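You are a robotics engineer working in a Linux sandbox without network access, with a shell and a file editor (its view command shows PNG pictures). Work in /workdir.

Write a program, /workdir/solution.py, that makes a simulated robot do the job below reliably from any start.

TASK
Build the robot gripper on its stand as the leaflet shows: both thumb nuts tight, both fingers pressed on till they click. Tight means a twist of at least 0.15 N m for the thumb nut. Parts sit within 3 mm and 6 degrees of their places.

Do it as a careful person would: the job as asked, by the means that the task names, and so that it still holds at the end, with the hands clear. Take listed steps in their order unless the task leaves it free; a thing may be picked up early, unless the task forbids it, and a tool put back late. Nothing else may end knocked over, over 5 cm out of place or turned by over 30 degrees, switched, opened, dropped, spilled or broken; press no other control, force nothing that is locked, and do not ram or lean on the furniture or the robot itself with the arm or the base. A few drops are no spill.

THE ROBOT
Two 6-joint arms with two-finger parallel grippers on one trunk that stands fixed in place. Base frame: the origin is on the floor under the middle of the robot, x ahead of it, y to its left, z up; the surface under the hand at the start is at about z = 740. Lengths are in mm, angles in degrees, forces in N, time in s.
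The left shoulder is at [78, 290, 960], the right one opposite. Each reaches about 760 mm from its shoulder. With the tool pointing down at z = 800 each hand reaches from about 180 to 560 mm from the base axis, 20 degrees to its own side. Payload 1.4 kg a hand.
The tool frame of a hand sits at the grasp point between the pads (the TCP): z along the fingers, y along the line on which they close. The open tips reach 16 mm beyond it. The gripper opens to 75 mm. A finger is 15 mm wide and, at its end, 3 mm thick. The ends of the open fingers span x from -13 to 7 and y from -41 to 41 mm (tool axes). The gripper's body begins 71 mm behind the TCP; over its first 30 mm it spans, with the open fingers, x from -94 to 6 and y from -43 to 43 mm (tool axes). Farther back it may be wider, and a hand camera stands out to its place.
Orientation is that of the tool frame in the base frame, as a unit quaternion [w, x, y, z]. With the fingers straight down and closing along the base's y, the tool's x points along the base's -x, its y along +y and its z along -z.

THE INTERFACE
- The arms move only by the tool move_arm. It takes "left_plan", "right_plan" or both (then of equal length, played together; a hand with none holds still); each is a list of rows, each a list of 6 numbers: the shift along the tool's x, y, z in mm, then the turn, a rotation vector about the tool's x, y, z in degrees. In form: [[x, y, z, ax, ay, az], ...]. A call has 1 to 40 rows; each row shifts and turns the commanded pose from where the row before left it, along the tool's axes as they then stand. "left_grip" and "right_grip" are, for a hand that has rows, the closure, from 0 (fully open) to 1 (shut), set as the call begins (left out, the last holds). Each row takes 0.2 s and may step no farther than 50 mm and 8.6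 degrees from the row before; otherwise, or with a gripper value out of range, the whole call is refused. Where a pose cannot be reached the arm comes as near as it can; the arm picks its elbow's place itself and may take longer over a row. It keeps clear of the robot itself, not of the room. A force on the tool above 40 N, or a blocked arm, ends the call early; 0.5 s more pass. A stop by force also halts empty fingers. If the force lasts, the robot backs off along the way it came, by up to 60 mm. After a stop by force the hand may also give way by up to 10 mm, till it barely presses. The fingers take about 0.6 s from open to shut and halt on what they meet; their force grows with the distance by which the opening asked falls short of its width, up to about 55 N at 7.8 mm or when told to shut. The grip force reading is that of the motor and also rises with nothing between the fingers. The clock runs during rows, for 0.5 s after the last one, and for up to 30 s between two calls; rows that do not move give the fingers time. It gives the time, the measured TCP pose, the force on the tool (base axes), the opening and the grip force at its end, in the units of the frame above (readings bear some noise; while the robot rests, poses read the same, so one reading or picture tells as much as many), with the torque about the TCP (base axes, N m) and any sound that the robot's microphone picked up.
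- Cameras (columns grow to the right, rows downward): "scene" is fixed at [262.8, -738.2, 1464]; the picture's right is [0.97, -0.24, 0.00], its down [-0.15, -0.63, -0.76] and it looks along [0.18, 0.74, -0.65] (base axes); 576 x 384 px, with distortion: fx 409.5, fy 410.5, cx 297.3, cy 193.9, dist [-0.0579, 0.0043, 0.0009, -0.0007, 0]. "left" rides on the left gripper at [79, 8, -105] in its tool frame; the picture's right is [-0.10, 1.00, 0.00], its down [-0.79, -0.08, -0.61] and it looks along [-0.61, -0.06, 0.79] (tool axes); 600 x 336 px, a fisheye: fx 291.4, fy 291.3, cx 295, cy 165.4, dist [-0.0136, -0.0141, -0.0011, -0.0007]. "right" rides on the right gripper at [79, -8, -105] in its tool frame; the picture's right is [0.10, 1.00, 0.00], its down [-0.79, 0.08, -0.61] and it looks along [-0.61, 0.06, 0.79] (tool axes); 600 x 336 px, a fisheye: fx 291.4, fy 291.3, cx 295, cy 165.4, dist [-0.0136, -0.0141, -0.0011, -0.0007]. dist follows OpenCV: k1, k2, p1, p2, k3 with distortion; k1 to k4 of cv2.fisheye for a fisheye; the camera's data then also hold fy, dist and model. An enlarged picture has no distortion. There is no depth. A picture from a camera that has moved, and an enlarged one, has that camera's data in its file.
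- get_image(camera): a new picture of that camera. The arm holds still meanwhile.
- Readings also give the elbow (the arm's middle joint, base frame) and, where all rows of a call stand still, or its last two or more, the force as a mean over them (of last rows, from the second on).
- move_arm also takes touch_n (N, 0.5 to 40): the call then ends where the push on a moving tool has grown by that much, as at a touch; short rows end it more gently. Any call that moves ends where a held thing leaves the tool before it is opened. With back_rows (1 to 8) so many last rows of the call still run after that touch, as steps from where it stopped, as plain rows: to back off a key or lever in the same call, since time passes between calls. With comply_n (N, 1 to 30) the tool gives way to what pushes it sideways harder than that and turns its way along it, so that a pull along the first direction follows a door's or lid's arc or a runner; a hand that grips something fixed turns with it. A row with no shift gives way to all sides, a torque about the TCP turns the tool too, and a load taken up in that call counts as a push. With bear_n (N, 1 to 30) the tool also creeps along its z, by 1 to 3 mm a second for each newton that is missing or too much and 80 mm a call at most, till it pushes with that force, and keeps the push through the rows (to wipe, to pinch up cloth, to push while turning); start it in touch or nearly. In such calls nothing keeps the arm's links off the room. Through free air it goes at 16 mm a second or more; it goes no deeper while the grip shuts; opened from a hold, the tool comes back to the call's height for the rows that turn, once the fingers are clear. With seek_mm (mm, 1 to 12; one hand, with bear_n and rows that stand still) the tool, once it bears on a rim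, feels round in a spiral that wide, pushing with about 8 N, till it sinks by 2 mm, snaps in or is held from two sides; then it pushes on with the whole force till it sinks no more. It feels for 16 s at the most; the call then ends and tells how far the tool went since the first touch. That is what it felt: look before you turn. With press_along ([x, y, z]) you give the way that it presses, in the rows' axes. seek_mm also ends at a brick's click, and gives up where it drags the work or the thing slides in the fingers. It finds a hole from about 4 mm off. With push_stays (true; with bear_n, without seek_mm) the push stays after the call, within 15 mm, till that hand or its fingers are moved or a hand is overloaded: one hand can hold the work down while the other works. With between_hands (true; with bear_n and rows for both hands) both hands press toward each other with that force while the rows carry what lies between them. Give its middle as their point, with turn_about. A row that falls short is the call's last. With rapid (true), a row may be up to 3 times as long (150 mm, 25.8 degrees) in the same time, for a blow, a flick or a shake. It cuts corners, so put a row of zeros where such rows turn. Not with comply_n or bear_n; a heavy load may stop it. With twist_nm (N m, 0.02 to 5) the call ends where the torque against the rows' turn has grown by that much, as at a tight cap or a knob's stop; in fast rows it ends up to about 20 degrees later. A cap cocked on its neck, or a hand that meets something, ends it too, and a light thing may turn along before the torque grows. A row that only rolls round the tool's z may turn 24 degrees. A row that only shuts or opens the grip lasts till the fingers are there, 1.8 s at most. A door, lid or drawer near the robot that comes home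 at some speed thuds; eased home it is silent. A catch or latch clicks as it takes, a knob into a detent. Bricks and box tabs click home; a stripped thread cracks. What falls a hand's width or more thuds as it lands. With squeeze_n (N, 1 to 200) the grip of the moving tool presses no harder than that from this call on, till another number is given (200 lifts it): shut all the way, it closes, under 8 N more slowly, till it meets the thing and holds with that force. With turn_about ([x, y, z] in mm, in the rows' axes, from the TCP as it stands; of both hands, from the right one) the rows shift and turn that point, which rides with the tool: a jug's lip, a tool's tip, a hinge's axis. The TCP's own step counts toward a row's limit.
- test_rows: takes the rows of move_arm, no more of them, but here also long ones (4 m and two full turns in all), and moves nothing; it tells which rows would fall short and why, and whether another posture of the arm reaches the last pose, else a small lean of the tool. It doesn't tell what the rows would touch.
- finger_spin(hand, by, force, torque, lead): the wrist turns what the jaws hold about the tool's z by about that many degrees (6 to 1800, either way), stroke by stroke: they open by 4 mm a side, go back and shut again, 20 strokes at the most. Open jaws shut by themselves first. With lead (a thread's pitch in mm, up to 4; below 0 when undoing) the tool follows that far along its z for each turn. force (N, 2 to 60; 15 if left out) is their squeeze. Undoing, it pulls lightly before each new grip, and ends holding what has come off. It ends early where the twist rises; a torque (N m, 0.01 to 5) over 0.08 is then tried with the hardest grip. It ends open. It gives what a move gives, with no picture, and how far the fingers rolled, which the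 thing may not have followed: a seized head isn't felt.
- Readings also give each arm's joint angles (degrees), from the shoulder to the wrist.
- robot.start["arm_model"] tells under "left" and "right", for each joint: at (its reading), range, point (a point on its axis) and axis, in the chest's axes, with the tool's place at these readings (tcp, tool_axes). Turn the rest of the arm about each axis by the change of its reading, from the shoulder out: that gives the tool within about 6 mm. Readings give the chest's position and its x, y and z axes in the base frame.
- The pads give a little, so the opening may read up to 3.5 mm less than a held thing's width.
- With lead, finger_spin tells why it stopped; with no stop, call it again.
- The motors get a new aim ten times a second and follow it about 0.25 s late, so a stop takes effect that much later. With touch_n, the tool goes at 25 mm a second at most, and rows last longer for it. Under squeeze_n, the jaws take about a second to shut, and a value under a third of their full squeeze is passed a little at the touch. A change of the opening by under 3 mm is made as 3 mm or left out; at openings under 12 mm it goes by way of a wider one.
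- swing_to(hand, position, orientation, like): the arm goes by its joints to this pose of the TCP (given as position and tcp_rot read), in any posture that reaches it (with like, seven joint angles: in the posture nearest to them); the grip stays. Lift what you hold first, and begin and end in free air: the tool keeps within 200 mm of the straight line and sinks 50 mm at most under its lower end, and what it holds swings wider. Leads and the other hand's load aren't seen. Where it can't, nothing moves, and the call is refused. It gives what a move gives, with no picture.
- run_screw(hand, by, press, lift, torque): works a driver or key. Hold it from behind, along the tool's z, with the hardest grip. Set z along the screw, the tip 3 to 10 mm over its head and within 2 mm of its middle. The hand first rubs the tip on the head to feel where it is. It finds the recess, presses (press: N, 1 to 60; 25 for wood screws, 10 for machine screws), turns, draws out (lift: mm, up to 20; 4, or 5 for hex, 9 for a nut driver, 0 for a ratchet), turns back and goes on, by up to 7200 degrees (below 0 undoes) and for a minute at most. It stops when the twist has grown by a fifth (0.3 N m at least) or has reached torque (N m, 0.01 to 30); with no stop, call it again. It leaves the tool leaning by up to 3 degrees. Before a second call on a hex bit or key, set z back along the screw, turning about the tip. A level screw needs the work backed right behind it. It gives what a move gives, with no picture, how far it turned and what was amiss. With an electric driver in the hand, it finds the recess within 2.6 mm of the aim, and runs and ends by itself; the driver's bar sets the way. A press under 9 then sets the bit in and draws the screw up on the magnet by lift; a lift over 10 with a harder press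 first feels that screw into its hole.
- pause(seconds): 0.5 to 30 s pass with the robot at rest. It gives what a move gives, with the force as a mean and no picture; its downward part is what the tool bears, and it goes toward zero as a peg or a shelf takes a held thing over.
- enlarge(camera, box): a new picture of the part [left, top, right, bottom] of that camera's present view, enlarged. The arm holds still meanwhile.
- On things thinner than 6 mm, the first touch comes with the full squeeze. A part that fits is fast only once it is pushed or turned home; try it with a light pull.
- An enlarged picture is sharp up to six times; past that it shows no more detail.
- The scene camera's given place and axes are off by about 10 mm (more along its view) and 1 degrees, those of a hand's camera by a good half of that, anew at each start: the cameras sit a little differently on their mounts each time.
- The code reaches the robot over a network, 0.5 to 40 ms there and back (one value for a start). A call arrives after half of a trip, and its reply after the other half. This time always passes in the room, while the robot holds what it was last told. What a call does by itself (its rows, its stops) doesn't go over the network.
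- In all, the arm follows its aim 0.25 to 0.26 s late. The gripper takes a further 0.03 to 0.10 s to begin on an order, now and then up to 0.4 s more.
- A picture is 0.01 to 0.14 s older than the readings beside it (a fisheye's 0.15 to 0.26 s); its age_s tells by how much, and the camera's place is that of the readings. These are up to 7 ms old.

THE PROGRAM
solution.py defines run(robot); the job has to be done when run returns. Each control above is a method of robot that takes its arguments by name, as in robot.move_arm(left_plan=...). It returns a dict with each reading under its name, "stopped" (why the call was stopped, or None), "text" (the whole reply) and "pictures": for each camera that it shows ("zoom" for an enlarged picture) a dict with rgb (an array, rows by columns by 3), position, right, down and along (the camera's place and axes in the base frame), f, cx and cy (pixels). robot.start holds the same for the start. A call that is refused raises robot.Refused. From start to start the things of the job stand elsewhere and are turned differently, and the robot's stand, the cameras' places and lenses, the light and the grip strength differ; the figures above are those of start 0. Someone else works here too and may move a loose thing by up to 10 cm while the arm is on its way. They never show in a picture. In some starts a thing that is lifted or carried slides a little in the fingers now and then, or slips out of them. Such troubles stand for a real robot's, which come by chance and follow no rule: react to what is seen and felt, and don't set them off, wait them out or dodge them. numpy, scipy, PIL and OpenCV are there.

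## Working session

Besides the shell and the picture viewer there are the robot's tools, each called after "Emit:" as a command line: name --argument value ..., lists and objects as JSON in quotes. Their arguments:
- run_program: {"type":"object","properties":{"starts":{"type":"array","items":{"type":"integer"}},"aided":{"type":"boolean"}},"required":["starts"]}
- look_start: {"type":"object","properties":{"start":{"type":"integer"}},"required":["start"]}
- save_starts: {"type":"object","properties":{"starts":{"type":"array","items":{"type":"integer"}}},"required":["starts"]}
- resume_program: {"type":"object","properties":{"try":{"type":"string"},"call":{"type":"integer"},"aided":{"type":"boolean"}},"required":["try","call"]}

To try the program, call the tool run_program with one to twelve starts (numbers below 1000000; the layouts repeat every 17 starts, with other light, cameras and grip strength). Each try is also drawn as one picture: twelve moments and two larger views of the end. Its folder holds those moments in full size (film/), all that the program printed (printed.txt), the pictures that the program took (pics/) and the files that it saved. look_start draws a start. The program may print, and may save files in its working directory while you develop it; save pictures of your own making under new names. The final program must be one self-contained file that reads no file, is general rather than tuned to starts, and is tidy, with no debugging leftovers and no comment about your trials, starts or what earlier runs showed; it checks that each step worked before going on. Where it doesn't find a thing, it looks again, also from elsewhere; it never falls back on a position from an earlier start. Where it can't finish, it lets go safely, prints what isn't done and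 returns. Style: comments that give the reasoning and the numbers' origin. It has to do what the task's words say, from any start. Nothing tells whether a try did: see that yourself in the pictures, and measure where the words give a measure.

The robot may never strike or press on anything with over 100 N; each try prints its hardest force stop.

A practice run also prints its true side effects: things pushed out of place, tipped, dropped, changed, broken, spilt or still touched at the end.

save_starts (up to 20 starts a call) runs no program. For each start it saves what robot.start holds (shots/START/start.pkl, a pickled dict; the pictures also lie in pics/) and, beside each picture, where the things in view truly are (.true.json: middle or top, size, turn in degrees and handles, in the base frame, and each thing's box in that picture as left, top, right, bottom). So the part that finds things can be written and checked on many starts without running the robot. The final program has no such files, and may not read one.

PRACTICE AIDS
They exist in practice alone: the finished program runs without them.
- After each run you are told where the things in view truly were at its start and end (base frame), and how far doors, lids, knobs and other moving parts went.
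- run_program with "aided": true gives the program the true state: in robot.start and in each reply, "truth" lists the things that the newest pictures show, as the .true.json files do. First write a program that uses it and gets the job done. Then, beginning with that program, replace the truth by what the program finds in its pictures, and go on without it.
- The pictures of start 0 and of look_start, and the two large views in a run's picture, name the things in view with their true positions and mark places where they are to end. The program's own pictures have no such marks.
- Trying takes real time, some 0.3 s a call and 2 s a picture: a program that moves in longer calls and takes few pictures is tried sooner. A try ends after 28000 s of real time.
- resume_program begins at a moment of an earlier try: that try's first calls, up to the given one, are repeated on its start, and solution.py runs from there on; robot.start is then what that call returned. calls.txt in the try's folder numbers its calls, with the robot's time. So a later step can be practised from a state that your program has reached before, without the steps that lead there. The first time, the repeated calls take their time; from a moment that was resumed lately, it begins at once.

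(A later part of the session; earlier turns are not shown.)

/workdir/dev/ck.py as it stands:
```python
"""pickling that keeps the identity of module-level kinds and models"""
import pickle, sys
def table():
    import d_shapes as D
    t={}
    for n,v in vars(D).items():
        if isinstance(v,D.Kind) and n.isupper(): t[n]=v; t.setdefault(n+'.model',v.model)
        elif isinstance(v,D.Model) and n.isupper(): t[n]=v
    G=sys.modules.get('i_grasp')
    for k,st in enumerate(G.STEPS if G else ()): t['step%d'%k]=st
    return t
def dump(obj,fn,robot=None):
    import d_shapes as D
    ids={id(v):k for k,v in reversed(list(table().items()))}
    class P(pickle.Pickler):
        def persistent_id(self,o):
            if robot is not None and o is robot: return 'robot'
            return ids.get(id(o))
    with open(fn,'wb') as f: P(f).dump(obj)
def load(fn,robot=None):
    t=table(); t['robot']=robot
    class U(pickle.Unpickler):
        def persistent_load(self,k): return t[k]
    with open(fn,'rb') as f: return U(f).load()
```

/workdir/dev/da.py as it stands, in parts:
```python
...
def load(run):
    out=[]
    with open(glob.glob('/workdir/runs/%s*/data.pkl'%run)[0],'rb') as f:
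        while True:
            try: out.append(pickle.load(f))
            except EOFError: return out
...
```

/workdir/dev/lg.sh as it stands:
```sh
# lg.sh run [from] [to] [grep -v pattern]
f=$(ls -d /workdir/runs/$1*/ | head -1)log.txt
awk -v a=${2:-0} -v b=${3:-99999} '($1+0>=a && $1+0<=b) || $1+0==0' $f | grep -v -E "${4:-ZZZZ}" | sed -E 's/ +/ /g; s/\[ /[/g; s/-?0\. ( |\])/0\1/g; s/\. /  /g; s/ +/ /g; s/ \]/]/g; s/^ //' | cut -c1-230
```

```bash
cd /workdir; sh dev/lg.sh 039 536 9999 'nudge|gate|observe|TEXT .stopped|blob|review|guesses| dip' | head -150
```

```text
695 0.0 plan finger@[241, 5, 746]/0.75 16.92 [[l [221 -22.] 16 46 3.65] [l [340 280.] 16 50 2.75] [l [340 280.] 16 20 1.20] [l seat 16 20 0.20]]
698 1041.9 hover 0.94 [-1.03 3.7 -1.39 -0.6 0.53 0.07]
700 1044.1 at grip 0.84 [1.18 -0.09 1.34 0.22 0.14 -0.14]
701 1046.8 shut 14.90 16.00 32.80
703 1048.5 in hand 0.90 [-0.32 -0.33 -0.43 0.06 0.18 0.06] 14.90
703 1048.5 plan finger@[244, 0, 746]/0.75 11.14 [[l [340 190.] 16 50 2.75] [l [340 190.] 16 20 1.20] [l seat 16 20 0.20]]
705 1056.5 in hand 0.88 [0.27 0.05 -0.52 -0.07 -0.08 0.21] 14.90
709 1062.0 plan finger@[368, -229, 746]/0.86 10.20 [[r [356 -198.] 16 36 2.41] [r seat 16 60 6.98]]
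713 1072.8 hover 0.86 [0.75 -0.47 1.94 -0.37 -0.07 -0.06]
715 1074.9 at grip 0.91 [0.39 0.03 1.47 0.27 0.47 0.39]
716 1077.6 shut 15.40 16.00 32.10
718 1079.3 in hand 0.85 [0.26 -0.27 1.19 -0.48 0.38 0.05] 15.40
718 1079.3 plan finger@[369, -230, 746]/0.86 7.19 [[r seat 16 61 7.19]]
719 1083.3 watcher True 4293 200 307.99 0.00 -0.26
722 1101.4 watcher True 4358 200 316.04 0.00 -0.22
724 1102.2 in hand 0.77 [-0.33 -0.02 0.8 -0.15 2.84 -0.23] 15.40
741 1115.9 down [-0.03 0.21 -0.08 0.04 -0.21 -0.2]
743 1118.8 TEXT [heard: snap]
746 1119.8 pressed 14 True [-0.26 -0.2 -1.13 0.61 -0.11 -0.09]
746 1119.8 rack off by -0.20
751 1124.0 SEATED finger [-0.17 -0.09 -0.91 -0.76 -0.18 0] 0.64
751 1124.0 checkpoint 12 cpu 20.95
751 1124.0 plan finger@[340, 190, 771]/0.75 0.89 [[r [340 190.] 16 30 0.44] [r seat 16 30 0.44]]
755 1131.8 hover 0.86 [1.6 1.38 -2.21 -0.03 -0.77 -0.43]
757 1133.9 at grip 0.86 [2.81 0.03 -1.27 -0.1 0.7 -0.28]
759 1135.2 at grip 0.86 [-0.94 -0.24 0.1 -0.12 -0.34 -0.88]
760 1137.9 shut 15.40 16.00 32.50
762 1139.6 in hand 0.78 [-0.27 -0.16 -0.83 -0.1 -0.97 -0.37] 15.20
762 1139.6 plan finger@[340, 191, 771]/0.75 0.41 [[r seat 16 29 0.41]]
763 1146.1 watcher True 4062 200 367.68 0.00 -0.27
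766 1162.3 watcher True 4078 200 423.39 0.00 -0.05
768 1163.0 in hand 0.68 [0.69 -0.02 -0.66 -0.14 -0.84 0.17] 15.20
782 1172.5 down [0.15 -0.28 0.67 -1.9 -0.18 -0.19]
784 1176.0 TEXT [heard: snap]
787 1176.9 pressed 14 True [0.31 -0.54 -0.47 -1.82 0.14 -0.58]
787 1176.9 rack off by -0.27
792 1181.0 SEATED finger [0.12 -0.18 -0.4 1.35 0.34 -0.81] 0.63
792 1181.0 checkpoint 13 cpu 30.64
792 1181.0 plan finger pad@[425, -443, 751]/0.78 2.00 [[r [425 -443.] 23 20 0.20] [r seat 23 21 1.80]]
795 1185.9 hover 0.00 [14.94 -3.11 0.61 -0.01 -0.03 0.15]
795 1185.9 HALT the finger pad is not where it was
797 1188.4 plan finger pad@[210, -439, 751]/0.80 13.49 [[r [210 -439.] 23 40 5.15] [r seat 23 41 7.08]]
800 1194.2 hover 0.88 [0.65 -0.88 -1.49 0.24 -1.05 -0.11]
802 1196.3 at grip 0.65 [-0.27 0.47 1.71 0.12 0.54 0.12]
803 1199.2 shut 21.40 23.00 31.60
805 1201.0 in hand 0.77 [-2.2 0 3.73 0.77 -2.95 -0.23] 21.40
805 1201.0 plan finger pad@[211, -439, 751]/0.80 6.09 [[r seat 23 43 6.09]]
806 1203.9 watcher True 3458 200 270.65 0.00 0.14
808 1211.7 watcher True 3458 200 278.60 0.00 0.11
810 1212.5 in hand 0.85 [-1.69 0.33 3.06 -0.4 2.11 -0.18] 21.40
829 1228.3 down [4.61 1.39 3.86 0.36 0.24 -1.35]
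834 1232.7 pressed 6 False [7 1.61 2.12 0.46 0.34 -1.47]
839 1236.6 pressed 12 False [0.28 0.48 -2.5 1.35 0 -0.49]
844 1241.0 SEATED finger pad [0.01 -0.41 -1.66 3.77 3.17 -1.74] 0.25
844 1241.0 HALT the finger pad doesn't sit right
844 1241.0 plan finger pad@[415, -24, 906]/0.80 4.51 [[l [414 -23.] 23 28 2.39] [l seat 23 32 2.12]]
848 1249.5 hover 0.67 [-3.23 -4.37 -4.48 0.53 -0.47 -0.15]
850 1251.6 at grip 0.77 [-1.05 -0.15 -1.05 -0.13 0.04 -0.05]
851 1254.3 shut 22.40 23.00 31.30
853 1256.2 in hand 0.67 [0.22 -0.32 0.06 1.74 -0.52 0.28] 22.40
853 1256.2 plan finger pad@[420, -27, 906]/0.80 2.60 [[l seat 23 31 2.60]]
854 1259.8 watcher True 3206 200 392.92 0.17 -0.33
856 1263.9 watcher True 3273 200 421.73 0.20 -0.20
858 1264.7 in hand 0.70 [-0.12 -0.1 0.23 0.17 0.35 0.34] 22.40
873 1275.5 down [1.72 0.65 17.84 -0.52 -0.71 -0.42]
895 1292.0 down [1.01 -0.9 17.07 -0.23 -0.85 0.05]
907 1300.8 down [1.45 -0.32 16.15 0.01 0.14 0.43]
918 1308.5 down [1.06 -1.56 17.02 -0.41 -0.41 0.26]
936 1324.5 down [0.68 -1.75 16.49 -0.87 -0.34 -0.05]
947 1332.2 down [1.75 -1.68 16.33 -0.79 -0.55 0.24]
949 1335.5 HALT the finger pad won't go in
949 1335.5 plan finger pad@[414, -31, 922]/0.80 9.16 [[l seat 23 27 9.16]]
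950 1337.7 watcher True 3314 200 398.60 0.25 -0.05
952 1341.2 watcher True 3296 200 404.09 0.45 -0.02
954 1341.9 in hand 0.67 [0.03 -0.02 0.04 -0.18 0.02 -0.1] 22.40
976 1360.8 down [-0.3 -0.74 16.77 -0.35 -0.27 0.21]
989 1371.0 down [-0.15 -2.24 15.87 -1.12 0.06 0.04]
994 1375.4 pressed 6 False [0.92 -2.18 15.47 -1.28 -0.41 -0.27]
999 1379.1 pressed 12 False [2 -1.55 15.28 -1.4 -0.88 0.06]
1004 1383.4 pressed 20 False [2.76 -1.27 15.14 -1.21 -1.15 0.29]
1007 1387.5 TEXT [heard: thud, thud]
1009 1387.5 SEATED finger pad [1.1 -2.58 14.77 -0.73 -0.38 -3.14] 0.03
1009 1387.5 HALT the finger pad is not to be seen in its seat
1013 1398.3 watcher True 3806 200 292.76 0.23 0.08
1015 1398.3 SEATED finger pad [-1.25 -3.27 21.13 -1.62 -0.54 4.85] 0.04
1017 1401.6 plan finger pad@[296, 11, 746]/0.76 20.01 [[l [303 22.] 23 10 3.26] [l seat 23 79 16.26]]
1021 1410.2 hover 0.70 [0.23 -2.98 -0.5 -1.16 0.54 -0.19]
1023 1412.4 at grip 0.53 [0.12 2.25 2.38 -0.33 0.12 -0.03]
1025 1413.7 at grip 0.52 [0.06 2.23 2.58 -0.27 0.17 -0.04]
1027 1415.0 at grip 0.52 [0.06 2.23 2.55 -0.31 0.16 -0.06]
1028 1417.7 shut 21.40 23.00 31.70
1030 1419.4 in hand 0.50 [-0.82 -0.8 0.92 0.32 2.76 0.17] 21.40
1030 1419.4 plan finger pad@[295, 11, 746]/0.76 19.79 [[l [329 184.] 23 7 1.02] [l [329 184.] 23 30 3.09] [l seat 23 60 7.97]]
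1032 1427.4 in hand 0.61 [-0.24 0.02 0.27 0.39 0.81 0.18] 21.40
1036 1432.9 plan finger pad@[340, 190, 746]/0.76 10.76 [[l [329 184.] 23 30 2.09] [l seat 23 60 7.97]]
1039 1435.5 hover 0.91 [2.79 1.16 -1.1 -0.37 -1.08 -0.16]
1041 1437.6 at grip 0.91 [-1.57 -2.21 2.13 0.19 0.03 -0.1]
1043 1438.9 at grip 0.92 [-1.88 -2.1 2.54 0.13 -0.06 0.11]
1045 1440.3 at grip 0.92 [-1.86 -2.12 2.49 0.19 -0.07 0.19]
1046 1443.1 shut 21.40 23.00 32.60
1048 1444.8 in hand 0.77 [-0.47 0.24 -0.65 0.18 0.14 -0.03] 21.40
1048 1444.8 plan finger pad@[339, 190, 746]/0.76 8.32 [[l seat 23 60 8.32]]
1049 1448.2 watcher True 3203 200 307.19 0.20 -0.31
1051 1456.8 watcher True 3236 200 320.21 0.07 -0.41
1053 1457.5 in hand 0.77 [1.57 0.09 -1.89 -0.06 -0.69 -0.2] 21.40
1070 1470.5 down [-1.47 -2.65 19.72 -0.81 -0.62 0.72]
1083 1480.6 down [-0.73 -1.84 23.73 -2.34 -0.17 1.33]
1094 1488.0 down [-1.68 -2.73 25.41 -2.97 -0.07 0.2]
1115 1508.8 down [-0.36 -1.85 24.99 -0.29 -0.5 0.34]
1135 1528.4 down [-0.24 -1.63 25.43 -1.81 -1 -1.83]
1156 1549.1 down [-2.41 -1.25 25.26 -2.19 -1.42 -1.04]
1158 1552.2 HALT the finger pad won't go in
1158 1552.2 plan finger pad@[413, -28, 933]/0.76 15.14 [[l seat 23 61 15.14]]
1159 1555.2 watcher True 3263 200 344.96 0.07 -0.32
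1161 1558.9 watcher True 3202 200 307.44 0.07 -0.37
1163 1559.7 in hand 0.55 [0.84 0.05 1.99 0.07 -0.99 -0.34] 21.40
1185 1578.8 down [0.05 1.08 10.85 -1.94 -0.2 -1]
1190 1583.1 pressed 6 False [0.1 1.44 11.67 -2.47 -1.02 -0.87]
1195 1587.3 pressed 12 False [0.12 1.27 11.47 -2.7 -1.24 -0.59]
1200 1591.4 pressed 20 False [0.42 0.94 11.49 -3.23 -1.16 -1.09]
1205 1595.6 SEATED finger pad [1.71 1.07 -0.05 1.04 -0.66 -5.41] 0.05
1205 1595.6 HALT the finger pad is not to be seen in its seat
1208 1600.9 watcher True 3873 200 282.39 0.15 -0.05
1210 1600.9 SEATED finger pad [1.25 -1.43 19.86 -3.88 2.61 -5.34] 0.03
1401 1935.5 Traceback (most recent call last):
File "/workdir/dev/devrun.py", line 33, in run
c.bring(step.kind,step)
~~~~~~~^^^^^^^^^^^^^^^^
File "/workdir/src/l_main.py", line 90, in bring
self.search(kind, step)
~~~~~~~~~~~^^^^^^^^^^^^
File "/workdir/src/l_main.py", line 24, in search
raise Stuck("the %s is nowhere to be seen" % kind.name)
i_grasp.Stuck: the finger pad is nowhere to be seen
```

View /workdir/runs/039_start25/film.png

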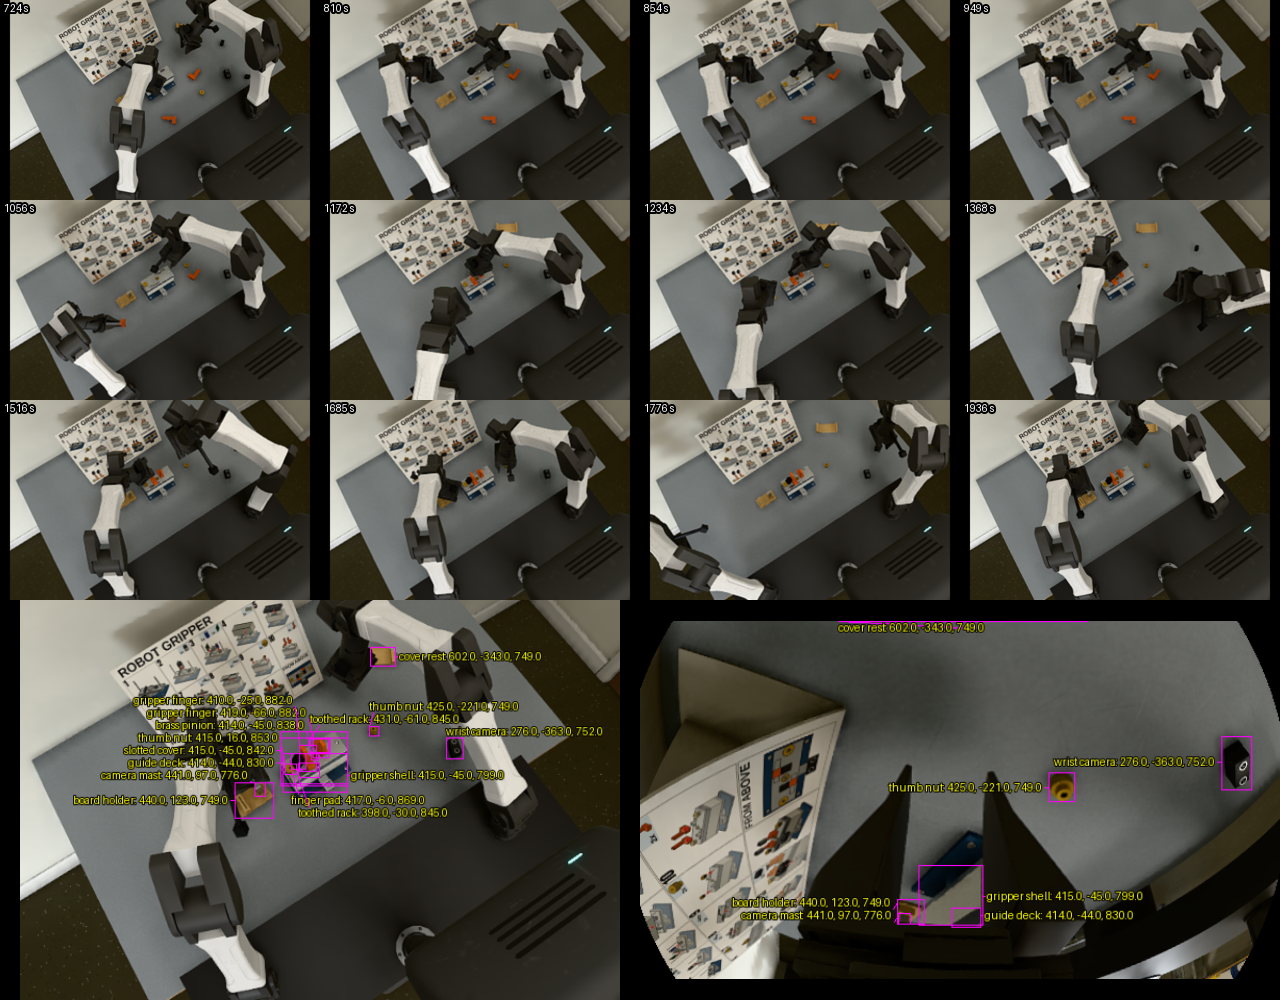

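```bash
cd /workdir; sh dev/lg.sh 039 800 875 'nudge|TEXT .stopped|blob|review' | cut -c1-260; python dev/kv.py 039 802 805 810 812 813 829 839 844 cols=4 size=400
```

```text
800 1194.2 hover 0.88 [0.65 -0.88 -1.49 0.24 -1.05 -0.11]
802 1196.3 at grip 0.65 [-0.27 0.47 1.71 0.12 0.54 0.12]
803 1199.2 shut 21.40 23.00 31.60
805 1201.0 in hand 0.77 [-2.2 0 3.73 0.77 -2.95 -0.23] 21.40
805 1201.0 plan finger pad@[211, -439, 751]/0.80 6.09 [[r seat 23 43 6.09]]
806 1203.9 watcher True 3458 200 270.65 0.00 0.14
808 1211.7 watcher True 3458 200 278.60 0.00 0.11
810 1212.5 in hand 0.85 [-1.69 0.33 3.06 -0.4 2.11 -0.18] 21.40
811 1212.5 observe [fing:105/0.94 stand:145/0.80 fing:133/0.80 moto:27/0.61 pini:56/0.43 fing:89/0.79 thum:56/0.64 cove:182/0.72] [0.2 0.4 0.5 -0.4 -0 -0.3 -0.3 0 0.5 -0.1 -0.1 -0.1 -0.2 0.8 -0 -0.6 0 0]
811 1212.5 gate [-1.61 3.51 6.24 2.29 -0.46 -0.12]
813 1215.0 gate [-0.74 0.78 1.51 0.21 0.29 0]
815 1215.0 observe [fing:100/0.91 stand:189/0.76 fing:124/0.93 moto:22/0.63 rack:16/0.57 pini:49/0.40 fing:69/0.79 thum:93/0.52 cove:212/0.75 deck:25/0.59 fing:141/0.27 fing:204/0.80 fing:158/0.81 thum:60/0.01] [0.2 -0.6 -0.5 -0.1
815 1215.0 gate [-1.1 0.08 0.02 1.15 -0.16 -0.09]
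816 1216.7 gate [-0.54 -0.35 0.06 1.19 -0.03 -0.36]
817 1217.9 gate [-1.2 0.72 0.14 1.16 -0.1 -0.17]
818 1219.0 gate [-0.62 1.01 2.63 1.22 0.12 -0.82]
819 1220.2 gate [1.18 -1.7 0 0.45 0.02 -1.19]
820 1221.3 gate [0.58 0.22 0.57 1.09 -0.76 -0.13]
821 1222.4 gate [0.86 -0.29 0.41 1.03 -0.71 -0.23]
822 1223.6 gate [0.41 0.38 0 1.13 -0.37 -0.14]
822 1223.6 gate [0.41 0.38 0 1.13 -0.37 -0.14]
824 1223.6 observe [fing:104/0.91 stand:199/0.73 fing:108/0.90 moto:36/0.47 pini:55/0.36 fing:79/0.77 thum:97/0.52 cove:221/0.76 fing:139/0.20 fing:174/0.77 fing:195/0.81 thum:63/0.00] [-0 0.1 0.3 -0 0.1 -0 -1.3 0.3 -0.4 0 0 -0 0.
824 1223.6 gate [0.63 -0.63 0 0.49 0.15 -0.36]
825 1225.2 gate [0.28 -0.26 0 0.54 0.26 -0.39]
826 1226.9 dip to 10 [-0.4 -0.68 10.25 0.14 -0.04 -0.13] [-0.9 -0.6 2.2]
827 1228.3 dip to -2.00 [4.98 1.52 4.49 0.82 -1.57 0] [-0.1 -0.6 3.9]
829 1228.3 observe [fing:107/0.83 stand:215/0.76 fing:77/0.93 moto:36/0.40 pini:59/0.34 fing:97/0.69 thum:110/0.45 cove:280/0.74 rack:19/0.84 fing:116/0.21 fing:168/0.83 fing:223/0.23 thum:66/0.01 cove:35/0.50] [-0.4 -0.4 -0.2 0 0
829 1228.3 down [4.61 1.39 3.86 0.36 0.24 -1.35]
834 1232.7 observe [fing:105/0.89 stand:209/0.73 fing:73/0.90 moto:27/0.45 rack:24/0.07 pini:52/0.46 fing:100/0.60 thum:112/0.43 cove:273/0.77 deck:51/0.84 fing:115/0.23 fing:163/0.82 fing:225/0.18 thum:64/0.00 cove:43/0.55] [0.6 
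834 1232.7 pressed 6 False [7 1.61 2.12 0.46 0.34 -1.47]
839 1236.6 observe [fing:110/0.89 stand:223/0.82 fing:114/0.59 moto:36/0.48 pini:61/0.35 fing:70/0.68 thum:102/0.51 cove:245/0.74 fing:141/0.24 fing:149/0.16 fing:174/0.81 thum:65/0.00 cove:62/0.60] [-0.5 -0.1 0.1 -0.1 -0 0 -0.4 -
839 1236.6 pressed 12 False [0.28 0.48 -2.5 1.35 0 -0.49]
844 1241.0 observe [fing:125/0.28 stand:130/0.74 fing:103/0.67 moto:21/0.50 rack:92/0.11 pini:74/0.33 fing:84/0.53 thum:117/0.41 cove:353/0.76 deck:45/0.75 fing:153/0.33 fing:179/0.17 fing:183/0.27 thum:65/0.01 cove:52/0.60] [1 1.
844 1241.0 guesses [0.25]
844 1241.0 SEATED finger pad [0.01 -0.41 -1.66 3.77 3.17 -1.74] 0.25
844 1241.0 HALT the finger pad doesn't sit right
844 1241.0 plan finger pad@[415, -24, 906]/0.80 4.51 [[l [414 -23.] 23 28 2.39] [l seat 23 32 2.12]]
848 1249.5 hover 0.67 [-3.23 -4.37 -4.48 0.53 -0.47 -0.15]
850 1251.6 at grip 0.77 [-1.05 -0.15 -1.05 -0.13 0.04 -0.05]
851 1254.3 shut 22.40 23.00 31.30
853 1256.2 in hand 0.67 [0.22 -0.32 0.06 1.74 -0.52 0.28] 22.40
853 1256.2 plan finger pad@[420, -27, 906]/0.80 2.60 [[l seat 23 31 2.60]]
854 1259.8 watcher True 3206 200 392.92 0.17 -0.33
856 1263.9 watcher True 3273 200 421.73 0.20 -0.20
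858 1264.7 in hand 0.70 [-0.12 -0.1 0.23 0.17 0.35 0.34] 22.40
859 1264.7 observe [fing:130/0.71 fing:58/0.09 fing:178/0.21 cove:82/0.67 rack:25/0.63] [0.2 -1.3 0.3 0.4 0 0.1 -0 -0 0 0 -0 0 -0.1 0.5 -0.2 -0.3 0.1 0.4]
859 1264.7 gate [0.27 -3.94 11.01 0.85 0.02 -0.67]
861 1267.1 gate [0.77 -0.89 1.68 -0.32 0.21 0.11]
863 1267.1 observe [fing:143/0.70 fing:54/0.20 fing:172/0.24 cove:95/0.66 rack:34/0.43 fing:35/0.02 fing:170/0.38 pini:36/0.78 fing:207/0.19 thum:68/0.87 cove:61/0.82] [-0.8 -0.6 0.4 0 0 -0 -1.9 -0.8 1.4 0.3 -0.1 0.2 0 0 -0.1 0.2 
863 1267.1 gate [0.88 -0.06 3.07 0.61 1.59 0.26]
864 1268.8 gate [-0.03 -0.81 2.27 0.37 1.96 0.07]
865 1269.9 gate [-1.59 0.4 0.03 0.87 1.7 -1.12]
866 1271.0 gate [0.42 -0.49 0.03 0.68 0.92 -1.94]
867 1272.2 gate [-0.44 -0.19 0.03 0.79 1.43 -0.92]
868 1273.3 gate [-0.22 -0.11 0.03 0.78 1.33 -1.09]
868 1273.3 gate [-0.22 -0.11 0.03 0.78 1.33 -1.09]
870 1273.3 observe [fing:145/0.68 fing:58/0.15 fing:151/0.26 cove:88/0.62 deck:29/0.40 rack:25/0.61 fing:36/0.07 fing:186/0.35 rack:17/0.21 pini:35/0.80 fing:208/0.22 thum:79/0.83 cove:156/0.91 deck:20/0.76] [0.8 0.1 -0.3 0 -0 0 -
870 1273.3 gate [0.18 0.39 0.03 1.05 1.45 -0.54]
871 1275.5 dip to 10 [0.87 0.43 17.52 -0.6 -0.73 0.25] [5.4 -2.3 4.2]
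873 1275.5 observe [fing:154/0.65 fing:77/0.12 fing:114/0.27 cove:63/0.67 deck:23/0.72 fing:42/0.07 fing:196/0.35 rack:27/0.18 pini:35/0.81 fing:186/0.25 thum:79/0.83 cove:174/0.90 deck:26/0.77] [0.1 0 0.2 0 -0 -0 -0.1 0 -0.2 0 0 
873 1275.5 down [1.72 0.65 17.84 -0.52 -0.71 -0.42]
874 1277.2 gate [1.43 -0.74 0.03 -0.58 -0.75 -0.39]
File "/workdir/dev/devrun.py", line 33, in run
c.bring(step.kind,step)
~~~~~~~^^^^^^^^^^^^^^^^
File "/workdir/src/l_main.py", line 90, in bring
self.search(kind, step)
~~~~~~~~~~~^^^^^^^^^^^^
File "/workdir/src/l_main.py", line 24, in search
raise Stuck("the %s is nowhere to be seen" % kind.name)
i_grasp.Stuck: the finger pad is nowhere to be seen

9
```

View /workdir/tmp/m.png

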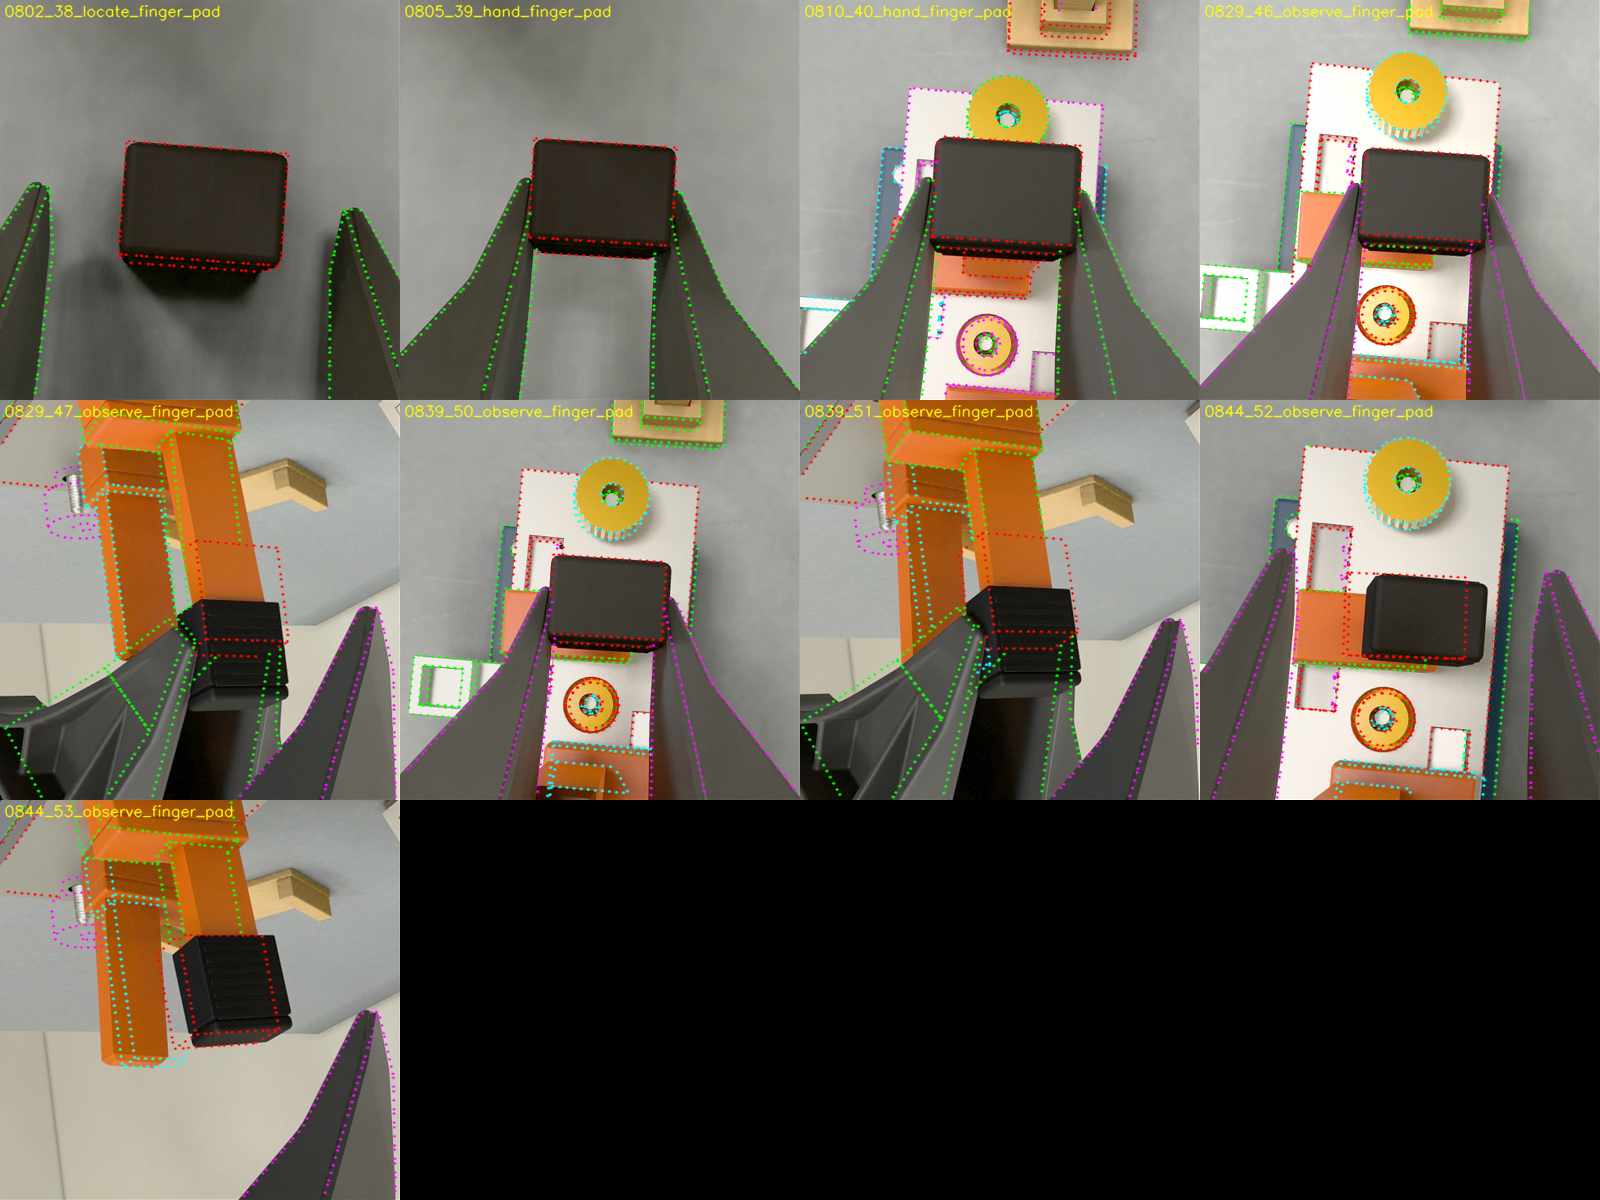

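```bash
cd /workdir; python - <<'E'
import json,glob
seen={}
for f in glob.glob('shots/*/pics/*.true.json'):
    for t in json.load(open(f))['things']:
        seen.setdefault(t['name'],set()).add(tuple(t['size']))
for k,v in seen.items(): print(k,sorted(v)[:4])
E
python dev/kv.py 039 844 848 850 cols=2 size=750 raw=1; python - <<'E'
import cv2,numpy as np
m=cv2.imread('/workdir/tmp/m.png'); m=(255*(m/255.)**0.55).astype(np.uint8); cv2.imwrite('/workdir/tmp/m.png',m)
E
```

```text
gear motor [(30.0, 30.0, 58.0)]
driver board [(8.0, 34.0, 36.0)]
capacitor [(16.0, 16.0, 30.0)]
gripper shell [(144.0, 56.0, 46.0)]
guide deck [(144.0, 56.0, 17.0)]
brass pinion [(22.0, 22.0, 20.0)]
slotted cover [(144.0, 56.0, 6.0)]
toothed rack [(82.0, 12.0, 34.0)]
finger pad [(16.0, 23.0, 26.0)]
camera mast [(14.0, 14.0, 60.0)]
wrist camera [(42.0, 24.0, 24.0)]
thumb nut [(22.0, 22.0, 18.0)]
gripper finger [(18.0, 36.0, 66.0)]
4
```

View /workdir/tmp/m.png

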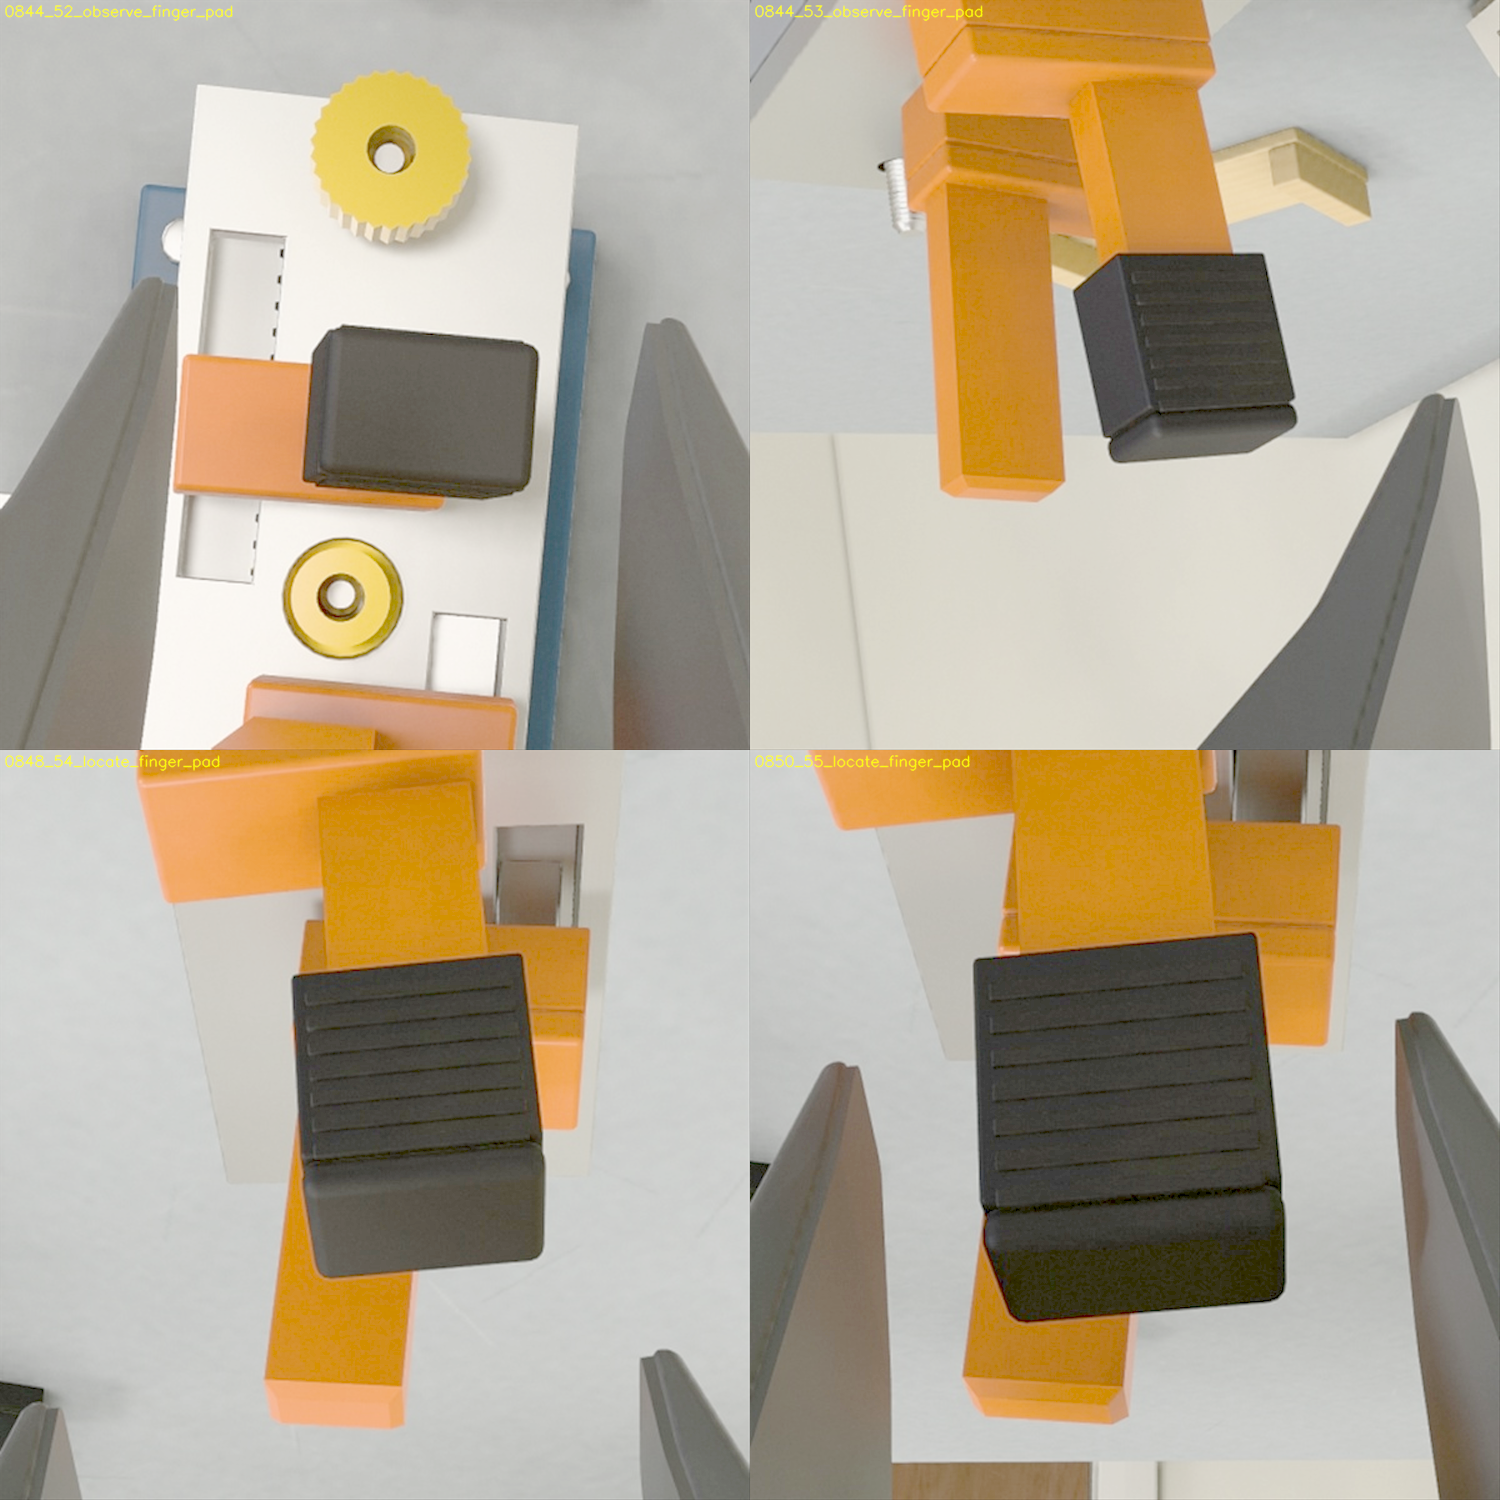

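```bash
cd /workdir; wc -l src/*.py dev/*.py; cat solution.py; cat dev/cfg.json; ls runs | tail -5
```

```text
   274 src/a_geom.py
   204 src/b_fit.py
   107 src/c_chain.py
   175 src/d_shapes.py
    18 src/devlog.py
   281 src/e_arm.py
   234 src/f_space.py
   182 src/g_look.py
   289 src/h_find.py
   296 src/i_grasp.py
   432 src/j_work.py
    91 src/k_screw.py
   173 src/l_main.py
    66 dev/calan.py
    42 dev/calan2.py
    20 dev/calan3.py
    27 dev/calan4.py
    27 dev/calan5.py
    40 dev/calan6.py
    18 dev/calan7.py
    15 dev/chk.py
    24 dev/ck.py
     3 dev/cu.py
    14 dev/da.py
    28 dev/dettest.py
    39 dev/devrun.py
    16 dev/exp1.py
    18 dev/far.py
    22 dev/kv.py
    88 dev/lib0.py
    32 dev/lib1.py
    15 dev/mont.py
    21 dev/plantest.py
    83 dev/pm.py
    22 dev/rackfit.py
    18 dev/sv.py
    30 dev/tints.py
    51 dev/viz.py
    19 dev/wrap.py
    14 dev/wt.py
  3568 total
import sys; sys.path[:0]=['/workdir/src','/workdir/dev']
from devrun import run
{"resume":"/workdir/runs/037_start25/ck_11.pkl","until":17}
035_start25
036_start25
037_start25
038_start25
039_start25
```

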